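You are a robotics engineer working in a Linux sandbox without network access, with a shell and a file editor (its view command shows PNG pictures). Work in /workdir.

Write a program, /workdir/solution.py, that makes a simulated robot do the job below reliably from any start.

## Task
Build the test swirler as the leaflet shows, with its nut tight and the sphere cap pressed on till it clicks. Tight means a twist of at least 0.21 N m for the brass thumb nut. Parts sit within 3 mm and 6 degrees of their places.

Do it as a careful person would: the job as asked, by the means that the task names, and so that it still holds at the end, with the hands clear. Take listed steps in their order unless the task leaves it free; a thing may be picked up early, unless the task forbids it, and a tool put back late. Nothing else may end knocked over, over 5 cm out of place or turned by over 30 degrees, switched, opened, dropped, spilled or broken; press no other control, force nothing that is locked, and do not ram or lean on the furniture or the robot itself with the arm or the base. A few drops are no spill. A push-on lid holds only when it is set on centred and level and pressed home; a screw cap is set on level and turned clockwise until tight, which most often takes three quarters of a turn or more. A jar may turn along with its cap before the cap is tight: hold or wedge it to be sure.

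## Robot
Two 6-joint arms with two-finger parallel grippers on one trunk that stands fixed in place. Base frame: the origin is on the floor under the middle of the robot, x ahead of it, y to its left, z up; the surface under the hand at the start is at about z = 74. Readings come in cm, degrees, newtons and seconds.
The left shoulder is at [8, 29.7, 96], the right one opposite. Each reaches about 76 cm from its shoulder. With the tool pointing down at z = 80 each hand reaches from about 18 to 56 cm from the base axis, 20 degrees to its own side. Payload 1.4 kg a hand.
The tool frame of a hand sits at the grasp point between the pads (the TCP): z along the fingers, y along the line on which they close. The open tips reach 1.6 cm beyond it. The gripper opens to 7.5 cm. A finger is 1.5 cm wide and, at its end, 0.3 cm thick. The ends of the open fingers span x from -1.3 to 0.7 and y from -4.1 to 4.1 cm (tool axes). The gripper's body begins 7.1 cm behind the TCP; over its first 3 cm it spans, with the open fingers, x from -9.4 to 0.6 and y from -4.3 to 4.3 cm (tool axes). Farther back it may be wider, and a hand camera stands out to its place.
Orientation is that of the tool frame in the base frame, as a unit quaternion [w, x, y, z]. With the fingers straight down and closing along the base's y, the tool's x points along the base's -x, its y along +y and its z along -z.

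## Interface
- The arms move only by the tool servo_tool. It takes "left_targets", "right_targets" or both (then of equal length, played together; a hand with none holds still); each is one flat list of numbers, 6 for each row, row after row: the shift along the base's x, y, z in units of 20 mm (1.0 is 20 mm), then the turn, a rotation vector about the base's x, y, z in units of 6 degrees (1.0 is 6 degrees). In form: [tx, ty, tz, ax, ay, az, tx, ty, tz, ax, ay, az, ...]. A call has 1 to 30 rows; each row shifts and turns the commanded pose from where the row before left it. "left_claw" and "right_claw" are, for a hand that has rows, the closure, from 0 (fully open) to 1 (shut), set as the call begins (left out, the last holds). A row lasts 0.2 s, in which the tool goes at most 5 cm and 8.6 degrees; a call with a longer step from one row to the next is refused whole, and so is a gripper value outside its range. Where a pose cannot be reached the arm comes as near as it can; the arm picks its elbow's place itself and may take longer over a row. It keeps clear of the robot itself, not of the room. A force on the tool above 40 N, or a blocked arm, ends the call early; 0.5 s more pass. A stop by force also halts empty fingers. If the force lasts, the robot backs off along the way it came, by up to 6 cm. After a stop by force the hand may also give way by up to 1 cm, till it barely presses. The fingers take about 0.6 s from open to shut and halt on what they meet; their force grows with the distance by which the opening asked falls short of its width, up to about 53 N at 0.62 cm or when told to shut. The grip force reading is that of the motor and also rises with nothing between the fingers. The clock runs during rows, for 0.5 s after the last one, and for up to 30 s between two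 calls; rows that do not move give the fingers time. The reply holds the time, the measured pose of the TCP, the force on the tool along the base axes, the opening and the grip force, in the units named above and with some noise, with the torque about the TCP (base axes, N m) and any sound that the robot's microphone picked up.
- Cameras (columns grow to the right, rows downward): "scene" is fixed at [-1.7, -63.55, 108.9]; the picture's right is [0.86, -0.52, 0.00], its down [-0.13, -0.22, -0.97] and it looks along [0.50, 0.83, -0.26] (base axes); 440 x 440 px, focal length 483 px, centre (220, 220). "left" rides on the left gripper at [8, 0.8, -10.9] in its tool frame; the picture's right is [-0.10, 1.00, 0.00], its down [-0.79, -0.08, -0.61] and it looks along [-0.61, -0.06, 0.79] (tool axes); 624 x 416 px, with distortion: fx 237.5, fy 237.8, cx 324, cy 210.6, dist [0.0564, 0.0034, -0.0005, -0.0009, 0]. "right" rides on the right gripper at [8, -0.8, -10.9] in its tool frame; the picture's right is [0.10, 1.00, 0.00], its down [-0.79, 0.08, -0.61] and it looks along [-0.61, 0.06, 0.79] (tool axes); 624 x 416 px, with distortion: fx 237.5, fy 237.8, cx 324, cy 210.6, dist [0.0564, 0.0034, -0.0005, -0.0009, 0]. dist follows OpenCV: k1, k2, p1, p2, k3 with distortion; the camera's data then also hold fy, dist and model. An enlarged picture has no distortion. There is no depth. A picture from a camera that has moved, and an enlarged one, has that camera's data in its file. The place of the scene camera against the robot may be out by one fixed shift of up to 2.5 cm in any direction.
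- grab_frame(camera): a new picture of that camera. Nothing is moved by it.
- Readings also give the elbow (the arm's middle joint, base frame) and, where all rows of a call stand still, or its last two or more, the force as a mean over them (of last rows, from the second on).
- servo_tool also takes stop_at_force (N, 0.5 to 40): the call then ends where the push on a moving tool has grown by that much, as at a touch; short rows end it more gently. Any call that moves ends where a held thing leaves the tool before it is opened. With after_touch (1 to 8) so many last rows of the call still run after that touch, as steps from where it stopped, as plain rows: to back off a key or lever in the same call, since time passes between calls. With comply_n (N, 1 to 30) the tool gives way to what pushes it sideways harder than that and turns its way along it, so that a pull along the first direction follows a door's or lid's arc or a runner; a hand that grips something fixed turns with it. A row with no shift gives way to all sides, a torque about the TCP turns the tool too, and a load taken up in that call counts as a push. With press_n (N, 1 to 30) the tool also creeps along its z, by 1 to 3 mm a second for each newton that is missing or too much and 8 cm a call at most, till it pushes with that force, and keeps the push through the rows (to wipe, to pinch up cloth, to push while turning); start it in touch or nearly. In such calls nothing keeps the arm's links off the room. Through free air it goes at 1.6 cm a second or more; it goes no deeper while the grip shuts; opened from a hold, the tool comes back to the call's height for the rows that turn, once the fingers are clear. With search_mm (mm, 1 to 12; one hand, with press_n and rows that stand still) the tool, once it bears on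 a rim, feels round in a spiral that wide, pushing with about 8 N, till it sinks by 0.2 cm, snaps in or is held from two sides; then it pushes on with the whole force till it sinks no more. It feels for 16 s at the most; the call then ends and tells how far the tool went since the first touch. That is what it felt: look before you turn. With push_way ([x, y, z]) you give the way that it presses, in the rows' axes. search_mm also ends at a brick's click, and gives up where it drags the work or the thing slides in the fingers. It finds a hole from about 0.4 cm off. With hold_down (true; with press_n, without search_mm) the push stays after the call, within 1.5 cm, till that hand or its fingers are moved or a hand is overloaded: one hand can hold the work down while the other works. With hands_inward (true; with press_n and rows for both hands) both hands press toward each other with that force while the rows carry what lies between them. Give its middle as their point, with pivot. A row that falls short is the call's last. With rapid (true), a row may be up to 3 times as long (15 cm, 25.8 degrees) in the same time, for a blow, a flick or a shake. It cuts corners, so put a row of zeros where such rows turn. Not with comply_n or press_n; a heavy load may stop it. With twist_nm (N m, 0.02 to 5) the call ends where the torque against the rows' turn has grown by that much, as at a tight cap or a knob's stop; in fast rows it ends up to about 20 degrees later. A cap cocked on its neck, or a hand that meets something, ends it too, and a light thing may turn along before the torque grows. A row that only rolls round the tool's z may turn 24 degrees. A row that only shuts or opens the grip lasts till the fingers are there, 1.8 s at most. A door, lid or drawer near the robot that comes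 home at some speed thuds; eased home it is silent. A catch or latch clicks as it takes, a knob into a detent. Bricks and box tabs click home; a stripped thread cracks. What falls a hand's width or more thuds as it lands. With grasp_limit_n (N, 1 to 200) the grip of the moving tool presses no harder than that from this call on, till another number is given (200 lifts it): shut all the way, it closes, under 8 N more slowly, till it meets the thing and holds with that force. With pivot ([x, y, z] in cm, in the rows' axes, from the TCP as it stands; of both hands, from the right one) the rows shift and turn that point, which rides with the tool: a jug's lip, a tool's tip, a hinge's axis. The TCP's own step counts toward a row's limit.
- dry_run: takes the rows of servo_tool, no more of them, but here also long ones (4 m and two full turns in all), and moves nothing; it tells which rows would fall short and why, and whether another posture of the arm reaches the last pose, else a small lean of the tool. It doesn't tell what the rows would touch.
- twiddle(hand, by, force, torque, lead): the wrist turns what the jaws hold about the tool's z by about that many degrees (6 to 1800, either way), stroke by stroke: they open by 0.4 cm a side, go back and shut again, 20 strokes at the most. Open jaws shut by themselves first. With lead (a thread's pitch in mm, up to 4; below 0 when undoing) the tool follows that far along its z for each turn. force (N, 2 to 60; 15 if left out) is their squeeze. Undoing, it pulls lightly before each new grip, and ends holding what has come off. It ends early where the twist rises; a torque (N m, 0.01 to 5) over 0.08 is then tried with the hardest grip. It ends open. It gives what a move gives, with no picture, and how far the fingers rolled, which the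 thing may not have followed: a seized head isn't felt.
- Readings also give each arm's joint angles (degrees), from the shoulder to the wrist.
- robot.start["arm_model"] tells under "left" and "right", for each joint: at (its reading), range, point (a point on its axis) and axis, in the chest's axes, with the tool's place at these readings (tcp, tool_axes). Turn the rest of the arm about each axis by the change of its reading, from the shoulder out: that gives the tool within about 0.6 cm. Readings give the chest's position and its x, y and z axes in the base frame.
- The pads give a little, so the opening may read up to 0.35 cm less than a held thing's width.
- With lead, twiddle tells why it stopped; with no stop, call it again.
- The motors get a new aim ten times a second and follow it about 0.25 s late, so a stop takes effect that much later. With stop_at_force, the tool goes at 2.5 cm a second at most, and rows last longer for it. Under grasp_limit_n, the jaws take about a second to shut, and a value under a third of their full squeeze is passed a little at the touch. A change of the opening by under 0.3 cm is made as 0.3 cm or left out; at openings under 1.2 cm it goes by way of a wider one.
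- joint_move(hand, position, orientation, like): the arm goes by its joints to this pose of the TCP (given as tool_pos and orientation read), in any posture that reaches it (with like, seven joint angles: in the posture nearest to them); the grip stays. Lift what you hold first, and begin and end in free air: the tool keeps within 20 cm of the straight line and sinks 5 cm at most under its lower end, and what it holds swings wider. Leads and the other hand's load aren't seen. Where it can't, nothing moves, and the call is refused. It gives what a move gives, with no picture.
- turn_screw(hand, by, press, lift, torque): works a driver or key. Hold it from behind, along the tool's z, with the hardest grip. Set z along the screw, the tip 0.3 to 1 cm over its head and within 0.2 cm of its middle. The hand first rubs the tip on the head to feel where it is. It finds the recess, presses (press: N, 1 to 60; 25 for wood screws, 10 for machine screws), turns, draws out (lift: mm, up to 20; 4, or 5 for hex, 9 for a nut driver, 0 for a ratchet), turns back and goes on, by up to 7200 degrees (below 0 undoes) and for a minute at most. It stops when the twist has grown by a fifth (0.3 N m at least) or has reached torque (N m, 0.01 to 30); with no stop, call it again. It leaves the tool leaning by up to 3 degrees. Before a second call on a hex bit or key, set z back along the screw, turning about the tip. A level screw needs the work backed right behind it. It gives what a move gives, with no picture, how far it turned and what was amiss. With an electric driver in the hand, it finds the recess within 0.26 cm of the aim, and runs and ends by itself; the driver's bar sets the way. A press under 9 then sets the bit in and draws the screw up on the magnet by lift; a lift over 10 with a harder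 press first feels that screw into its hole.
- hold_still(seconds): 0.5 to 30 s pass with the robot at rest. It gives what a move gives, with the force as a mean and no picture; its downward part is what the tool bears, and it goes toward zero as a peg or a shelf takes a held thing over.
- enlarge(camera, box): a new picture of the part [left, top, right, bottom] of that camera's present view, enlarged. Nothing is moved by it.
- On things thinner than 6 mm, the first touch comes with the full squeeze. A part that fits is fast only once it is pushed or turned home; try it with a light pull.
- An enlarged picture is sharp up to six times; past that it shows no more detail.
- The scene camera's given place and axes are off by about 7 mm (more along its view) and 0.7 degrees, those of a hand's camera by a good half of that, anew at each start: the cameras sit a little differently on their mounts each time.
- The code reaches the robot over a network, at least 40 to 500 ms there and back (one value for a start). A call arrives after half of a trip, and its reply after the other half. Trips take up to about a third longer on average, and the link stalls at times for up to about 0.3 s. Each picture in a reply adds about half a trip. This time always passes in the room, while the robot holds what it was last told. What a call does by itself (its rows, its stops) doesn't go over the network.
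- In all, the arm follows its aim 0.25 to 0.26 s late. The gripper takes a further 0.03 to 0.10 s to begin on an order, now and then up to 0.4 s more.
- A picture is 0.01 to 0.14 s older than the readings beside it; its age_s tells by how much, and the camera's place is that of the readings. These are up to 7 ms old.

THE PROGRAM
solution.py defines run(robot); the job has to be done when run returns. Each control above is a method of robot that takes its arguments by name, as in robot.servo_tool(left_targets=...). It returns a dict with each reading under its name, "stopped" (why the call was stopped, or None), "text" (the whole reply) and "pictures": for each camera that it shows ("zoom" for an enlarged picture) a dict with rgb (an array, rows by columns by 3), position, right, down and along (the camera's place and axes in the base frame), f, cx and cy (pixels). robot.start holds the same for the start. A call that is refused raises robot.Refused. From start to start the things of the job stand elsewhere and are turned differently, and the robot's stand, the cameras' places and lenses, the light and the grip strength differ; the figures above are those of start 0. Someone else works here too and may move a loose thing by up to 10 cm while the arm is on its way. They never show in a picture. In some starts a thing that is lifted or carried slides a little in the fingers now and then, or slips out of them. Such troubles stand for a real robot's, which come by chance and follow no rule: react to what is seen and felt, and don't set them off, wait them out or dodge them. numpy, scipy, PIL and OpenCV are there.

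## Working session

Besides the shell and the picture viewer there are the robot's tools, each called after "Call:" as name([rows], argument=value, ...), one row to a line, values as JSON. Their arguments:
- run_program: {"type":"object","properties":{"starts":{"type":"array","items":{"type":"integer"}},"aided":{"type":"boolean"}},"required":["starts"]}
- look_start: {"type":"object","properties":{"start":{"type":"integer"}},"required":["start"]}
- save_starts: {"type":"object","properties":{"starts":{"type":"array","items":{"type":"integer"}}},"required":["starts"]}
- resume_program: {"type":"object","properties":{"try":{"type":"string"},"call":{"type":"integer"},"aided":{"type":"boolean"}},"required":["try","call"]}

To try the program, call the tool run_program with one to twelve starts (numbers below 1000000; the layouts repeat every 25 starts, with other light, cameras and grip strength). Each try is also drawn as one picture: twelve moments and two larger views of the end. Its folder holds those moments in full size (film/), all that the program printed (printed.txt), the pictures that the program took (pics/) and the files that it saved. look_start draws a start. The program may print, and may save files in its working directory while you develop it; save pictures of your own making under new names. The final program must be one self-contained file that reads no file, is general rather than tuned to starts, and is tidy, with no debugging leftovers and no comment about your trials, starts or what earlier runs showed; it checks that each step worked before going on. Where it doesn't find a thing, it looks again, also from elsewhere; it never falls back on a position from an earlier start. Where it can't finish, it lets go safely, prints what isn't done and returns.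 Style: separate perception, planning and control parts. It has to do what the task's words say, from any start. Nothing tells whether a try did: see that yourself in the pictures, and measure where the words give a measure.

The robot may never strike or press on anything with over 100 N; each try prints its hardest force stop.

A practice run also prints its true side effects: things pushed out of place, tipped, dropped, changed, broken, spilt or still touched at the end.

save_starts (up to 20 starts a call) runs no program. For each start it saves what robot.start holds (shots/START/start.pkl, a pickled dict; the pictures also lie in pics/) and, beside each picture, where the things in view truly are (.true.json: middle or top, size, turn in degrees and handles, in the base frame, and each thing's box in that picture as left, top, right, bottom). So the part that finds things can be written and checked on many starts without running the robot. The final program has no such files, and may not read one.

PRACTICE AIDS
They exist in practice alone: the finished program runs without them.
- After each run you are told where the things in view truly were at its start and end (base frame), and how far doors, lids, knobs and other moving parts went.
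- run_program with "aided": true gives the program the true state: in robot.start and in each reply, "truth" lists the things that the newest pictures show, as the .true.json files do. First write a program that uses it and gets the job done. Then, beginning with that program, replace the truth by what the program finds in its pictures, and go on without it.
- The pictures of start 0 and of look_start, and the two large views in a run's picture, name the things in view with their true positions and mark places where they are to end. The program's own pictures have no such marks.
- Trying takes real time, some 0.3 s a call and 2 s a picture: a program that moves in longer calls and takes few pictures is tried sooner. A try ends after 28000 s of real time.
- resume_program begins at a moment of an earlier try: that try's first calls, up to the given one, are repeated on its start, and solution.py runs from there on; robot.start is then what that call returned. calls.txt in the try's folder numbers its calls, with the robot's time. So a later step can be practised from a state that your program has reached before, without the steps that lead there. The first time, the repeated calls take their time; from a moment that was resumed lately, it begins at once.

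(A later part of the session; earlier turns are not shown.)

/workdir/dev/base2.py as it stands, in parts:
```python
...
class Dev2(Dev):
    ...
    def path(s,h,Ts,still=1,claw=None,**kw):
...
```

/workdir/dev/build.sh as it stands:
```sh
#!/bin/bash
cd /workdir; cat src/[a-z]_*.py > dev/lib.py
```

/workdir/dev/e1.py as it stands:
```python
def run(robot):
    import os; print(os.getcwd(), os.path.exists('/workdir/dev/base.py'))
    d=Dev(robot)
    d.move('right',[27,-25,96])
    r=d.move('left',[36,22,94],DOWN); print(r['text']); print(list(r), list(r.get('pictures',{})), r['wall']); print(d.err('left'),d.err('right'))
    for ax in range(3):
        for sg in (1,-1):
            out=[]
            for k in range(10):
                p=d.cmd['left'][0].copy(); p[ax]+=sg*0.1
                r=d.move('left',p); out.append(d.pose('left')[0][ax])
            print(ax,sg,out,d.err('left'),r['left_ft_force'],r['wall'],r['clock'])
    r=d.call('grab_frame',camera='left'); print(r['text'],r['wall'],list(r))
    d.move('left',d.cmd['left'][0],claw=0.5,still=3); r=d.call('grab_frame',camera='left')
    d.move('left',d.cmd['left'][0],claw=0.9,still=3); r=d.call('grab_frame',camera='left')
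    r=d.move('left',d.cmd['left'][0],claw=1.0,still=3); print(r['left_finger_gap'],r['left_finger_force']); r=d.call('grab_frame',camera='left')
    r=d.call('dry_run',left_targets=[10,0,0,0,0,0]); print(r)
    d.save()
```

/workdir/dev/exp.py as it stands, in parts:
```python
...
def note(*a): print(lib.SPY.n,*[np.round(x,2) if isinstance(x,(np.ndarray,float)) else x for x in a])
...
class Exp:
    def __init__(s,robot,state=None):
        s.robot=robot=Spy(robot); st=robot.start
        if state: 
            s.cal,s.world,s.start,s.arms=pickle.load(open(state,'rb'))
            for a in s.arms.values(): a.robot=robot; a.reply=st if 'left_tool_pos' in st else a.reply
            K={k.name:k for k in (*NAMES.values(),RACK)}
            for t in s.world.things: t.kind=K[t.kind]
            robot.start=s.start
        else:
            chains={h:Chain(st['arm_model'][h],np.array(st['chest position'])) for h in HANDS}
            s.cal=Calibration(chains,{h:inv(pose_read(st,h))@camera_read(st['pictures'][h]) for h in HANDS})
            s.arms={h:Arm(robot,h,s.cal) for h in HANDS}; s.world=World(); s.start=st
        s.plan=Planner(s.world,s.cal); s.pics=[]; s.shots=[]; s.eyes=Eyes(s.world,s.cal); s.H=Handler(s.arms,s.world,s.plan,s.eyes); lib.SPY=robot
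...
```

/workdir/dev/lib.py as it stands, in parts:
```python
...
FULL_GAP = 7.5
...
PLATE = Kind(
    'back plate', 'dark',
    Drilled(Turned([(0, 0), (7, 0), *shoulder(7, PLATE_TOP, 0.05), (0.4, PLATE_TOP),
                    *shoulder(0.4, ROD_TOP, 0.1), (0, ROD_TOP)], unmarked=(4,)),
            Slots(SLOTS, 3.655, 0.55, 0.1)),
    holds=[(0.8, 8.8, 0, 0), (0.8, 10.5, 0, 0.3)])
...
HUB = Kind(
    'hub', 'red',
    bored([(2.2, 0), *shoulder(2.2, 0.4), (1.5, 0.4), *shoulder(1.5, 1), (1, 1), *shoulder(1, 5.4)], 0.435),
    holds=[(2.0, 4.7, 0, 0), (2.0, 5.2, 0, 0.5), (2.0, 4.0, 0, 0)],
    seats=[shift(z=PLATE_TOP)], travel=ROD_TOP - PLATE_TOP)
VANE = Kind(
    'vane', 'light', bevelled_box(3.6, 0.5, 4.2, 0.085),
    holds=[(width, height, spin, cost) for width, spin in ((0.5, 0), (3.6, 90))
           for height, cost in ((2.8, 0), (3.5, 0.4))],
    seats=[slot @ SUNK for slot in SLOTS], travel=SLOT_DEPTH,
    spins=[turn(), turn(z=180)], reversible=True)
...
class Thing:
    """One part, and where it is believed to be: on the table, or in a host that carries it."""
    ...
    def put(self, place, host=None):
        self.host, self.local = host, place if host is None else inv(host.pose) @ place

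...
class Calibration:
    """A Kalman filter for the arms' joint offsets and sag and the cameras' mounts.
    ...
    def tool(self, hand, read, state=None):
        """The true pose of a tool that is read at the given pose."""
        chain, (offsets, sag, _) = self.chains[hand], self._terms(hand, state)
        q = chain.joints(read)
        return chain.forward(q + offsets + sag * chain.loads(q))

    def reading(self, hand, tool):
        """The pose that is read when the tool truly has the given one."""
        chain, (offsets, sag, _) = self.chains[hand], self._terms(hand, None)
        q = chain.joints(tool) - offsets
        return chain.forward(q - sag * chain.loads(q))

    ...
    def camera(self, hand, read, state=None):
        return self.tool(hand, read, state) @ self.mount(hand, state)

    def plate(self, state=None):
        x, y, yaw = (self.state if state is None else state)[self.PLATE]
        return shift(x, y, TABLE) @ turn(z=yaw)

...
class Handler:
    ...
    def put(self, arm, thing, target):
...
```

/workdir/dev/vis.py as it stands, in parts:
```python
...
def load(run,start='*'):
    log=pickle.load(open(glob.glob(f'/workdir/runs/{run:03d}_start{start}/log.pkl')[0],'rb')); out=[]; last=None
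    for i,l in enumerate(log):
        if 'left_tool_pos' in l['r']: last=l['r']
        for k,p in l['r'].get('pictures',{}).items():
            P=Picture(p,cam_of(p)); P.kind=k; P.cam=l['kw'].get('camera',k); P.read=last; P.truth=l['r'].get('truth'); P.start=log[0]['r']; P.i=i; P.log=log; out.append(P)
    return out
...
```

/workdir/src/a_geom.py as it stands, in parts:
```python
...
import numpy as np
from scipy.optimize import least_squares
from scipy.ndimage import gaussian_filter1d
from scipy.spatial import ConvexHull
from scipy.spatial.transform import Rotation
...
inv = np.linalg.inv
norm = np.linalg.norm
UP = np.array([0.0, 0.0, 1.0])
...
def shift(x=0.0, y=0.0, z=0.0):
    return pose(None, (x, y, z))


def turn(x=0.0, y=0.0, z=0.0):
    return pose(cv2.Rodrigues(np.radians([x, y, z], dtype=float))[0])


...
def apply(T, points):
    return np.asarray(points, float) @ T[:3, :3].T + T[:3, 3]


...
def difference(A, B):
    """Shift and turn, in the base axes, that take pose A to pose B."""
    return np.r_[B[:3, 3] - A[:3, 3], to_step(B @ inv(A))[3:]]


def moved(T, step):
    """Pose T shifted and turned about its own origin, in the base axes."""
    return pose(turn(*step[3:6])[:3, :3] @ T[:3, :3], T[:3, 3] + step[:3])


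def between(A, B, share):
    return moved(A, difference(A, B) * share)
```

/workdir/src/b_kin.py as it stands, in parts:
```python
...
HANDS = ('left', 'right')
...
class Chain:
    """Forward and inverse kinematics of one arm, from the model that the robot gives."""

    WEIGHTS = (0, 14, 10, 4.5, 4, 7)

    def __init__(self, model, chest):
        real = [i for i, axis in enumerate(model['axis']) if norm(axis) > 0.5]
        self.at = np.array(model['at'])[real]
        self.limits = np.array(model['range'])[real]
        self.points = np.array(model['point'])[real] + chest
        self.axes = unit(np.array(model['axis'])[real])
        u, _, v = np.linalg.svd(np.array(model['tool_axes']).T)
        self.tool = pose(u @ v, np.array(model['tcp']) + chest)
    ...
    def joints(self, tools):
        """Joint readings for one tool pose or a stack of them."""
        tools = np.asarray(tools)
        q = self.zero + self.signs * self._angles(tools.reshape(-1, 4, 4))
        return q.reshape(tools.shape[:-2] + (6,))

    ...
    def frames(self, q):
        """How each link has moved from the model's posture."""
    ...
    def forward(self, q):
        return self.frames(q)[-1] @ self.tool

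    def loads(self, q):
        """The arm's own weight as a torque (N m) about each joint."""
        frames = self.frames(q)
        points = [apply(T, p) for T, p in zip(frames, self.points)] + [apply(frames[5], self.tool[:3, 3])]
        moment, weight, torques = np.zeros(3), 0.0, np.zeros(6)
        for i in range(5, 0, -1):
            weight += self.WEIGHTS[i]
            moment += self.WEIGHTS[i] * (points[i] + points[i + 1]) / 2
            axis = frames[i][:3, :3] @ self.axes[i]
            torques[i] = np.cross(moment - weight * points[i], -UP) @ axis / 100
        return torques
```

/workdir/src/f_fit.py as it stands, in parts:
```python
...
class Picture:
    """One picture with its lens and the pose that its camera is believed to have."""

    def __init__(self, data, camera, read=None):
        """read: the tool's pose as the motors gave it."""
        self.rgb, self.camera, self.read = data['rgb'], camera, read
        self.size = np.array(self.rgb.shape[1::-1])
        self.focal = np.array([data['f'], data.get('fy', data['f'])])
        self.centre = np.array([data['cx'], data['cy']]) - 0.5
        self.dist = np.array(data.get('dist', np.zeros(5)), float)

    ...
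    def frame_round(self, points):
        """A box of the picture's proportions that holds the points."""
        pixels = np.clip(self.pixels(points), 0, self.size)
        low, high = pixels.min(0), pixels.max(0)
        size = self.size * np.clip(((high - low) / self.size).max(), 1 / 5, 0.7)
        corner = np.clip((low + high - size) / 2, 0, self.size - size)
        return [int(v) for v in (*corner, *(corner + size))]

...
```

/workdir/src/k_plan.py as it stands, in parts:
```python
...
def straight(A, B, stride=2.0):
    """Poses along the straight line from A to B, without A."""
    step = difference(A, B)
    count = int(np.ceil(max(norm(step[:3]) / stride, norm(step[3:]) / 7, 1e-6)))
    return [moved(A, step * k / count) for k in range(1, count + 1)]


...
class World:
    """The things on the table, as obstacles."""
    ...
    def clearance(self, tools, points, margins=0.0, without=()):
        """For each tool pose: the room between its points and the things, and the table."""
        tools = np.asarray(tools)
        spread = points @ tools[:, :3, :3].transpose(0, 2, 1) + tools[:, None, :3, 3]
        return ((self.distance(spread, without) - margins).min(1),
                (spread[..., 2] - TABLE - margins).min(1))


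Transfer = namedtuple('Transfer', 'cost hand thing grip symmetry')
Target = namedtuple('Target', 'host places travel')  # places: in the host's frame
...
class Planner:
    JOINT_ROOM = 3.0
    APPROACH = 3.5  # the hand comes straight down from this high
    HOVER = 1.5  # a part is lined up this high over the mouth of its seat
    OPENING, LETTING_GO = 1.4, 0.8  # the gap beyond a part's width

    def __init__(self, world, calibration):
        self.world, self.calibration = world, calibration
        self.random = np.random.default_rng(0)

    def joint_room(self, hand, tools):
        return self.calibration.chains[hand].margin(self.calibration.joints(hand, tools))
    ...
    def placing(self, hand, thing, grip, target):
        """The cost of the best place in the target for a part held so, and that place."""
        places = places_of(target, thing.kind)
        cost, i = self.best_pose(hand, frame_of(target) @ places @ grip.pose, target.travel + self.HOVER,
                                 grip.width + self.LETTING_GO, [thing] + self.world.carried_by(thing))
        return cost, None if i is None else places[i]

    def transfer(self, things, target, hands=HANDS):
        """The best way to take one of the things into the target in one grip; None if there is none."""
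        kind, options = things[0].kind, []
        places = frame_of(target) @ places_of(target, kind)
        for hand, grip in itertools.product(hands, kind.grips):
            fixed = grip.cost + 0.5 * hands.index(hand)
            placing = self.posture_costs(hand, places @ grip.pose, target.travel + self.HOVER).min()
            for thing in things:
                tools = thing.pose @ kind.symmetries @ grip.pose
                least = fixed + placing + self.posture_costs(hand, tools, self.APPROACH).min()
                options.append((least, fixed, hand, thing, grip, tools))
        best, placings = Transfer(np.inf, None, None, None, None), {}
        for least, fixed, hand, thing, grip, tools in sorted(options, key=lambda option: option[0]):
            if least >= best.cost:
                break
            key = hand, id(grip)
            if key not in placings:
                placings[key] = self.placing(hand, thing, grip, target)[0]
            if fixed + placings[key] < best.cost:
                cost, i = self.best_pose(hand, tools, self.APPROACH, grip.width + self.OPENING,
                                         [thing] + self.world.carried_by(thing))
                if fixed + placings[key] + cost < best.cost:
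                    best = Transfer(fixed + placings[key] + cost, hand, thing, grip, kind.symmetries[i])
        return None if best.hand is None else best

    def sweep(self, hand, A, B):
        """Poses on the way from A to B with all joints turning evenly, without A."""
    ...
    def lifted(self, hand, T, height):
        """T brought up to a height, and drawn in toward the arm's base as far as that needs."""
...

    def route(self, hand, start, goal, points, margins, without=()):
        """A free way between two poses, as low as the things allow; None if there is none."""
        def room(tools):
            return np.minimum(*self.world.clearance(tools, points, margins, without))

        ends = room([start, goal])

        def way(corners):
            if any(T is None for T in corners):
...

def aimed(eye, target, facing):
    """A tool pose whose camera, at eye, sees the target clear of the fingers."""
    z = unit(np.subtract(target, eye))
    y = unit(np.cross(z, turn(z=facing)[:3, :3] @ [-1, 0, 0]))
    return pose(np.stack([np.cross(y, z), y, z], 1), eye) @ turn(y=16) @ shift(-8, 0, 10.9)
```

Call:
run_program(starts=[8], aided=true)

```text
start 8: the program ran to its end; ended at 212 s after 137 calls; force stops 0; side effects: none; picture: runs/010_start8/film.png
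truly, at the start (base frame, cm): swirler back plate middle [49.9, 7.2, 80.8], turned 87.0 degrees; swirler vane middle [45.6, 31.1, 76.5], turned -95.0 degrees; swirler vane middle [45.1, 24.3, 76.5], turned -95.0 degrees; swirler vane middle [49.4, 30.8, 76.5], turned -95.0 degrees; swirler vane middle [48.9, 24.0, 76.5], turned -95.0 degrees; swirler vane middle [53.2, 30.5, 76.5], turned -95.0 degrees; swirler vane middle [52.6, 23.7, 76.5], turned -95.0 degrees; swirler vane middle [57.0, 30.1, 76.5], turned -95.0 degrees; swirler vane middle [56.4, 23.4, 76.5], turned -95.0 degrees; swirler vane middle [60.8, 29.8, 76.5], turned -95.0 degrees; swirler hub middle [37.9, 31.3, 76.7], turned 37.0 degrees; swirler shroud middle [39.3, -15.8, 76.0], turned 36.0 degrees; neck plug middle [32.6, 17.8, 75.1], turned 135.0 degrees; clamp collar middle [53.3, -9.5, 74.4], turned 34.0 degrees; brass thumb nut middle [31.1, 7.1, 74.7], turned -154.0 degrees; sphere cap middle [37.2, 2.4, 75.0], turned 76.0 degrees
truly, at the end (base frame, cm): swirler back plate middle [49.9, 7.2, 80.8], turned 87.0 degrees; swirler vane middle [45.6, 31.1, 76.5], turned -95.0 degrees; swirler vane middle [45.1, 24.3, 76.5], turned -95.0 degrees; swirler vane middle [49.4, 30.8, 76.5], turned -95.0 degrees; swirler vane middle [48.9, 24.0, 76.5], turned -95.0 degrees; swirler vane middle [53.2, 30.5, 76.5], turned -95.0 degrees; swirler vane middle [52.6, 23.7, 76.5], turned -95.0 degrees; swirler vane middle [57.0, 30.1, 76.5], turned -95.0 degrees; swirler vane middle [56.4, 23.4, 76.5], turned -95.0 degrees; swirler vane middle [60.8, 29.8, 76.5], turned -95.0 degrees; swirler hub middle [37.9, 31.3, 76.7], turned 37.0 degrees; swirler shroud middle [39.3, -15.8, 76.0], turned 36.0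 degrees; neck plug middle [32.6, 17.8, 75.1], turned 135.0 degrees; clamp collar middle [53.3, -9.5, 74.4], turned 34.0 degrees; brass thumb nut middle [31.1, 7.1, 74.7], turned -154.0 degrees; sphere cap middle [37.2, 2.4, 75.0], turned 76.0 degrees
creep [-0.63  0.63 -0.26] [-0.62  0.63 -0.26] [-0.62  0.63 -0.26] [-0.62  0.62 -0.26] [-0.62  0.62 -0.26]
creep [-0.05 -0.05 -0.22] [-0.12 -0.06 -0.24] [-0.12 -0.06 -0.24] [-0.12 -0.06 -0.24] [-0.12 -0.06 -0.24]
0 [ 0.06 -0.05  0.05] [-0.04  0.09 -0.13] [-0.03 -0.01  0.27] [ 0.05 -0.11  0.07] [-0.01 -0.01 -0.03] [-0.01 -0.04 -0.03 -0.16  0.2   0.12]
0 [-0.14 -0.07 -0.02] [ 0.07 -0.16 -0.12] [ 0.01 -0.04 -0.11] [-0.03  0.03 -0.02] [-0.04  0.03  0.02] [-0.05  0.02  0.04 -0.12 -0.1   0.18]
0 [0.08 0.04 0.36] [ 0.08  0.02 -0.24] [-0.06  0.01  0.05] [0.01 0.06 0.19] [0.06 0.02 0.06] [ 0.06  0.01  0.06 -0.2  -0.47 -0.29]
0 [-0.17 -0.02  0.05] [ 0.01 -0.04  0.17] [-0.01  0.05  0.09] [0.04 0.08 0.02] [-0.02  0.01 -0.06] [-0.02  0.01 -0.07  0.34  0.02  0.05]
2 [0.05 0.   0.  ] [-0.01  0.    0.07] [-0.02  0.04 -0.04] [-0.01 -0.09  0.08] [ 0.03 -0.03  0.11] [ 0.02 -0.03  0.1   0.06 -0.25  0.01]
2 [ 0.1  -0.06 -0.09] [-0.02 -0.   -0.13] [-0.08 -0.   -0.01] [-0.03  0.03 -0.02] [ 0.02 -0.04  0.17] [ 0.02 -0.04  0.17 -0.25 -0.2   0.01]
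2 [-0.09  0.16 -0.06] [-0.03 -0.01  0.14] [ 0.05 -0.01  0.2 ] [-0.08  0.02 -0.1 ] [ 0.07  0.   -0.09] [ 0.07  0.   -0.09  0.    0.   -0.14]
2 [0.05 0.02 0.27] [-0.06 -0.06  0.06] [0.02 0.02 0.14] [-0.    0.03 -0.06] [ 0.07 -0.01  0.17] [ 0.06 -0.    0.17 -0.13 -0.22  0.11]
4 [ 0.03  0.   -0.04] [ 0.08  0.02 -0.06] [-0.01 -0.02  0.09] [-0.15  0.02 -0.05] [0.02 0.01 0.2 ] [ 0.02  0.01  0.2  -0.11 -0.12  0.07]
4 [-0.15 -0.    0.04] [ 0.01 -0.03  0.08] [-0.07 -0.03  0.  ] [-0.01  0.03  0.15] [ 0.07  0.02 -0.08] [ 0.07  0.02 -0.08 -0.13 -0.22  0.13]
4 [ 0.01 -0.03 -0.1 ] [ 0.03 -0.02  0.02] [-0.09 -0.01  0.01] [0.   0.01 0.08] [ 0.11 -0.03  0.18] [ 0.11 -0.03  0.18 -0.1  -0.13  0.2 ]
4 [-0.08  0.02  0.03] [-0.    0.06  0.11] [ 0.02 -0.02  0.19] [ 0.01 -0.01 -0.02] [-0.01 -0.02 -0.03] [-0.01 -0.01 -0.03 -0.21  0.14  0.09]
y 0.05 [ 0.    0.04  0.01  0.   -0.05  0.   -0.01]
x 0.05 [ 0.04  0.06  0.    0.01 -0.01 -0.07  0.  ]
y 0.1 [ 0.07  0.11  0.   -0.01 -0.06 -0.02 -0.07]
x 0.1 [ 0.01  0.13  0.07  0.   -0.03 -0.2  -0.01]
y 0.2 [ 0.12  0.1   0.25 -0.11 -0.13 -0.18 -0.18]
x 0.2 [ 0.3   0.17  0.17 -0.15 -0.2  -0.18 -0.17]
```

```bash
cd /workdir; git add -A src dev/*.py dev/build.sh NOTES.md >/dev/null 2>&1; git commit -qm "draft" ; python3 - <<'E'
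import re
p='src/b_kin.py'; s=open(p).read()
s=s.replace("""    WEIGHTS = (0, 14, 10, 4.5, 4, 7)
""","""    WEIGHTS = (0, 14, 10, 4.5, 4, 7)  # N, of each link
    STIFFNESS = np.array([82, 82, 82, 40, 12, 12])  # N m per radian, of each joint
""")
s=s.replace("""    def loads(self, q):""","""    def straining(self, tool, force):
        \"\"\"The pose to command so that the soft arm stays at the given one and exerts a force.\"\"\"
        if not np.any(force):
            return tool
        q = self.joints(tool)
        torques = [np.cross(tool[:3, 3] - apply(T, point), force) @ T[:3, :3] @ axis / 100
                   for T, point, axis in zip(self.frames(q), self.points, self.axes)]
        return self.forward(q + np.degrees(torques / self.STIFFNESS))

    def loads(self, q):""")
open(p,'w').write(s)
p='src/f_fit.py'; s=open(p).read()
s=s.replace('''    def __init__(self, data, camera, read=None):
        """read: the tool's pose as the motors gave it."""
        self.rgb, self.camera, self.read = data['rgb'], camera, read
''','''    def __init__(self, data, camera):
        self.rgb, self.camera = data['rgb'], camera
''')
open(p,'w').write(s)
E
cat > src/m_control.py <<'E'
# =============================================================================
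# Control: one arm, moved in true poses
# =============================================================================

def pose_read(readings, hand):
    w, x, y, z = readings[hand + '_orientation']
    return pose(Rotation.from_quat([x, y, z, w]).as_matrix(), readings[hand + '_tool_pos'])


def camera_read(data):
    u, _, v = np.linalg.svd(np.stack([data['right'], data['down'], data['along']], 1))
    return pose(u @ v, data['position'])


class Arm:
    ROW_UNITS = np.array([2, 2, 2, 6, 6, 6])

    def __init__(self, robot, hand, calibration):
        self.robot, self.hand, self.calibration = robot, hand, calibration
        self.reply = robot.start
        self.read = self.aim = pose_read(self.reply, hand)
        self.lift = 0.0  # N, upward: what the command is set to exert

    @property
    def pose(self):
        """The tool's true pose."""
        return self.calibration.tool(self.hand, self.read)

    @property
    def gap(self):
        return self.reply[self.hand + '_finger_gap']

    def call(self, name, **arguments):
        self.reply = getattr(self.robot, name)(**arguments)
        self.read = self.aim = pose_read(self.reply, self.hand)
        return self.reply

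    def follow(self, tools, rest=2, gap=None, lift=None, **options):
        """Runs through the poses, a row each, and tells whether it got to the end."""
        chain = self.calibration.chains[self.hand]
        only_friction = norm(difference(self.aim, self.read)[:3]) < 0.3
        reads = [between(self.aim, self.read, 0.6 if only_friction else 1)]
        reads += [self.calibration.reading(self.hand, T) for T in tools]
        lifts = np.linspace(self.lift, self.lift if lift is None else lift, len(reads))
        commands = [chain.straining(T, force * UP) for T, force in zip(reads, lifts)]
        rows = [difference(A, B) / self.ROW_UNITS for A, B in zip(commands, commands[1:])]
        rows += [np.zeros(6)] * rest
        if gap is not None:
            options[self.hand + '_claw'] = float(np.clip(1 - gap / FULL_GAP, 0, 1))
        for first in range(0, len(rows), 30):
            options[self.hand + '_targets'] = np.ravel(rows[first:first + 30]).tolist()
            if self.call('servo_tool', **options)['stopped']:
                note('STOP', self.reply['stopped'])
                self.lift = 0.0
                return False
        self.aim, self.lift = reads[-1], lifts[-1]
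        return True

    def glide(self, goal, stride=1.0, **options):
        return self.follow(straight(self.pose, goal, stride), **options)

    def strain(self, lift):
        """Stays in place and takes up an upward force; a negative one presses down."""
        return self.follow([self.pose] * (2 + int(abs(lift - self.lift) / 3)), lift=lift)

    def settle(self, goal, tolerance=0.06):
        """Works off the lag that the joints' friction leaves."""
        for _ in range(5):
            miss = difference(self.pose, goal)
            if norm(miss * [1, 1, 0.35, 0.1, 0.1, 0.1]) < tolerance:
                return
            self.glide(goal, 0.5)

    def open(self, gap):
        self.follow([], rest=3, gap=gap)

    def shut(self):
        self.follow([], rest=6, gap=0)

    def picture(self, points=None):
        """A picture from this hand's camera: whole, or enlarged round some points."""
        if points is None:
            data = self.robot.grab_frame(camera=self.hand)['pictures'][self.hand]
        else:
            whole = Picture(self.robot.start['pictures'][self.hand],
                            self.calibration.camera(self.hand, self.read))
            data = self.robot.enlarge(camera=self.hand, box=whole.frame_round(points))['pictures']['zoom']
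        self.read = camera_read(data) @ inv(self.calibration.mounts[self.hand])
        return Picture(data, self.calibration.camera(self.hand, self.read))


E
python3 - <<'E'
p='/workdir/src/k_plan.py'; s=open(p).read()
a=s.index("    def route(self"); b=s.index("def aimed(")
s=s[:a]+'''    def corners(self, hand, start, goal):
        """Ways to try between two poses: first ever higher arches, then detours."""
        low = max(start[2, 3], goal[2, 3])
        for height in low + np.array([0, 2, 4, 7, 10, 13, 16]):
            yield [start, self.lifted(hand, start, height), self.lifted(hand, goal, height), goal]
        for _ in range(40):
            height = low + self.random.uniform(0, 14)
            detour = moved(between(start, goal, self.random.uniform()),
                           self.random.normal(size=6) * [8, 8, 0, 8, 8, 30])
            yield [start, *(self.lifted(hand, T, height) for T in (start, detour, goal)), goal]

    def route(self, hand, start, goal, points, margins, without=()):
        """Rows for a free way between two poses, slow where it is tight; None if there is none."""
        def room(tools):
            return np.minimum(*self.world.clearance(tools, points, margins, without))

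        ends, best, least = room([start, goal]), None, 1.0
        for corners in self.corners(hand, start, goal):
            if any(T is None for T in corners):
                continue
            tools = [T for A, B in zip(corners, corners[1:]) if norm(difference(A, B)) > 1e-3
                     for T in self.sweep(hand, A, B)] or [goal]
            fine = np.array([T for A, B in zip([start] + tools, tools) for T in (between(A, B, 0.5), B)])
            away = np.stack([norm(fine[:, :3, 3] - T[:3, 3], axis=1) for T in (start, goal)], 1)
            wanted = np.minimum((ends - 0.15 + 0.15 * np.maximum(away - 5, 0)).min(1), self.ROOM)
            found = room(fine)
            shortfall = (wanted - found).max()
            if shortfall < least and found.min() > min(ends.min() - 0.15, 0.3):
                tight = minimum_filter1d(found, 5) < 0.9 * self.ROOM
                best, least = list(fine[tight | (np.arange(len(fine)) % 2 == 1)]), shortfall
                if shortfall <= 0:
                    break
        return best


'''+s[b:]
s=s.replace("""    JOINT_ROOM = 3.0
""","""    JOINT_ROOM = 3.0
    ROOM = 1.5  # kept round the hand on its way
""")
s=s.replace("Transfer = namedtuple('Transfer', 'cost hand thing grip symmetry')","Transfer = namedtuple('Transfer', 'cost hand thing grip')")
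s=s.replace("Transfer(np.inf, None, None, None, None)","Transfer(np.inf, None, None, None)")
s=s.replace("""                    best = Transfer(fixed + placings[key] + cost, hand, thing, grip, kind.symmetries[i])""","""                    best = Transfer(fixed + placings[key] + cost, hand, thing,
                                    grip._replace(pose=kind.symmetries[i] @ grip.pose))""")
open(p,'w').write(s)
p='/workdir/src/a_geom.py'; s=open(p).read()
s=s.replace("from scipy.optimize import least_squares\nfrom scipy.ndimage import gaussian_filter1d\n","from scipy.ndimage import gaussian_filter1d, minimum_filter1d\n")
open(p,'w').write(s)
E
bash dev/build.sh
cat > /tmp/v1.py <<'E'
import sys,time; sys.path.insert(0,'/workdir/dev')
from exp import *
st=pickle.load(open('/workdir/shots/8/start.pkl','rb'))
chains={h:Chain(st['arm_model'][h],np.array(st['chest position'])) for h in HANDS}
cal=Calibration(chains,{h:inv(pose_read(st,h))@camera_read(st['pictures'][h]) for h in HANDS})
for xy in ((45,11),(41,3),(40,14)):
    w=World(); pl=Planner(w,cal); plate=Thing(PLATE,shift(*xy,74)); w.things=[plate,Thing(HUB,plate.pose@HUB.seats[0],plate)]
    vs=[Thing(VANE,plate.pose@S,plate) for S in VANE.seats]; w.things+=vs
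    print(xy)
    gs=[g for g in VANE.grips if g.cost==0]
    print('     ',' '.join('%4s'%(('F' if g.width<1 else 'E')+str(round(np.degrees(np.arccos(-g.pose[2,2]))*np.sign((g.pose[:3,:3].T@UP)[0]+1e-9)))) for g in gs))
    for a in range(0,360,20):
        plate.put(shift(*xy,74)@turn(z=a))
        print('%4d '%a,' '.join('%4.1f'%pl.placing('left',vs[0],g,Target(plate,VANE.seats[:1],1))[0] for g in gs).replace(' inf','   .'))
E
python3 /tmp/v1.py
```

```text
(45, 11)
        F0 F-15  F15 F-25  F25 F-35 F-42 F-48   E0 E-15  E15 E-25  E25 E-35 E-42 E-48
   0   0.4    .    .    .    .    .    .    .    .    .    .    .    .    .    .    .
  20   0.5    .  0.9    .    .    .    .    .    .    .    .    .    .    .    .    .
  40   0.6    .  0.7    .  0.8    .  1.5  1.8    .    .    .    .    .    .    .    .
  60   0.7    .  0.8    .  0.9    .  1.4  1.3    .    .    .    .    .    .    .    .
  80     .    .    .    .    .    .  1.3  1.2    .    .    .    .    .    .    .    .
 100     .    .    .    .    .    .  1.2  1.1    .    .    .    .    .    .    .    .
 120     .    .    .    .    .    .  1.2  1.0    .    .    .    .    .    .    .    .
 140     .    .    .    .    .    .  1.2  1.0    .    .    .    .    .    .    .    .
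 160     .    .    .    .    .    .  1.3  1.1    .    .    .    .    .    .    .    .
 180     .    .  1.3    .  1.2    .  1.4  1.2    .    .    .    .    .    .    .    .
 200   0.6    .  0.7    .  0.9    .  1.5  1.3    .    .    .    .    .    .    .    .
 220   0.5    .  0.7    .  0.8    .    .    .    .    .    .    .    .    .    .    .
 240   0.5    .  0.6    .    .    .    .    .    .    .    .    .    .    .    .    .
 260   0.4    .    .    .    .    .    .    .    .    .    .    .    .    .    .    .
 280   0.4    .    .    .    .    .    .    .    .    .    .    .    .    .    .    .
 300   1.2    .    .    .    .    .    .    .    .    .    .    .    .    .    .    .
 320     .    .    .    .    .    .    .    .    .    .    .    .    .    .    .    .
 340   1.3    .    .    .    .    .    .    .    .    .    .    .    .    .    .    .
(41, 3)
        F0 F-15  F15 F-25  F25 F-35 F-42 F-48   E0 E-15  E15 E-25  E25 E-35 E-42 E-48
   0   0.5    .    .    .    .    .    .    .    .    .    .    .    .    .    .    .
  20   0.5    .  0.7    .  0.8    .  2.3    .    .    .    .    .    .    .    .    .
  40   0.6    .  0.8    .  0.9    .  1.4  1.3    .    .    .    .    .    .    .    .
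  60     .    .  1.5    .  1.4    .  1.4  1.2    .    .    .    .    .    .    .    .
  80     .    .    .    .    .    .  1.3  1.1    .    .    .    .    .    .    .    .
 100     .    .    .    .    .    .  1.2  1.1    .    .    .    .    .    .    .    .
 120     .    .    .    .    .    .  1.2  1.0    .    .    .    .    .    .    .    .
 140     .    .    .    .    .    .  1.2  1.1    .    .    .    .    .    .    .    .
 160     .    .    .    .    .    .  1.3  1.2    .    .    .    .    .    .    .    .
 180   0.6    .  0.8    .  0.9    .  1.4  1.3    .    .    .    .    .    .    .    .
 200   0.6    .  0.7    .  0.8    .  2.0  2.3    .    .    .    .    .    .    .    .
 220   0.5    .  0.6    .  1.3    .    .    .    .    .    .    .    .    .    .    .
 240   0.4    .    .    .    .    .    .    .    .    .    .    .    .    .    .    .
 260   0.4    .    .    .    .    .    .    .    .    .    .    .    .    .    .    .
 280     .    .    .    .    .    .    .    .    .    .    .    .    .    .    .    .
 300     .    .    .    .    .    .    .    .    .    .    .    .    .    .    .    .
 320     .    .    .    .    .    .    .    .    .    .    .    .    .    .    .    .
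 340     .    .    .    .    .    .    .    .    .    .    .    .    .    .    .    .
(40, 14)
        F0 F-15  F15 F-25  F25 F-35 F-42 F-48   E0 E-15  E15 E-25  E25 E-35 E-42 E-48
   0   0.4    .  0.6    .    .    .    .    .    .    .    .    .    .    .    .    .
  20   0.5    .  0.6    .  0.8    .    .    .    .    .    .    .    .    .    .    .
  40   0.6    .  0.7    .  0.8    .  1.9  2.1    .    .    .    .    .    .    .    .
  60   0.6    .  0.8    .  0.9    .  1.4  1.3    .    .    .    .    .    .    .    .
  80     .    .    .    .  1.8    .  1.3  1.2    .    .    .    .    .    .    .    .
 100     .    .    .    .    .    .  1.2  1.1    .    .    .    .    .    .    .    .
 120     .    .    .    .    .    .  1.2  1.0    .    .    .    .    .    .    .    .
 140     .    .    .    .    .    .  1.2  1.0    .    .    .    .    .    .    .    .
 160     .    .    .    .    .    .  1.3  1.1    .    .    .    .    .    .    .    .
 180   1.6    .  1.2    .  0.9    .  1.4  1.2    .    .    .    .    .    .    .    .
 200   0.6    .  0.7    .  0.9    .  1.5  1.3    .    .    .    .    .    .    .    .
 220   0.5    .  0.7    .  0.8    .    .    .    .    .    .    .    .    .    .    .
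 240   0.5    .  0.6    .  0.7    .    .    .    .    .    .    .    .    .    .    .
 260   0.4    .  0.6    .    .    .    .    .    .    .    .    .    .    .    .    .
 280   0.3    .  1.1    .    .    .    .    .    .    .    .    .    .    .    .    .
 300   0.3    .    .    .    .    .    .    .    .    .    .    .    .    .    .    .
 320   0.3    .    .    .    .    .    .    .    .    .    .    .    .    .    .    .
 340   0.4    .  1.3    .    .    .    .    .    .    .    .    .    .    .    .    .bash: git: command not found
```

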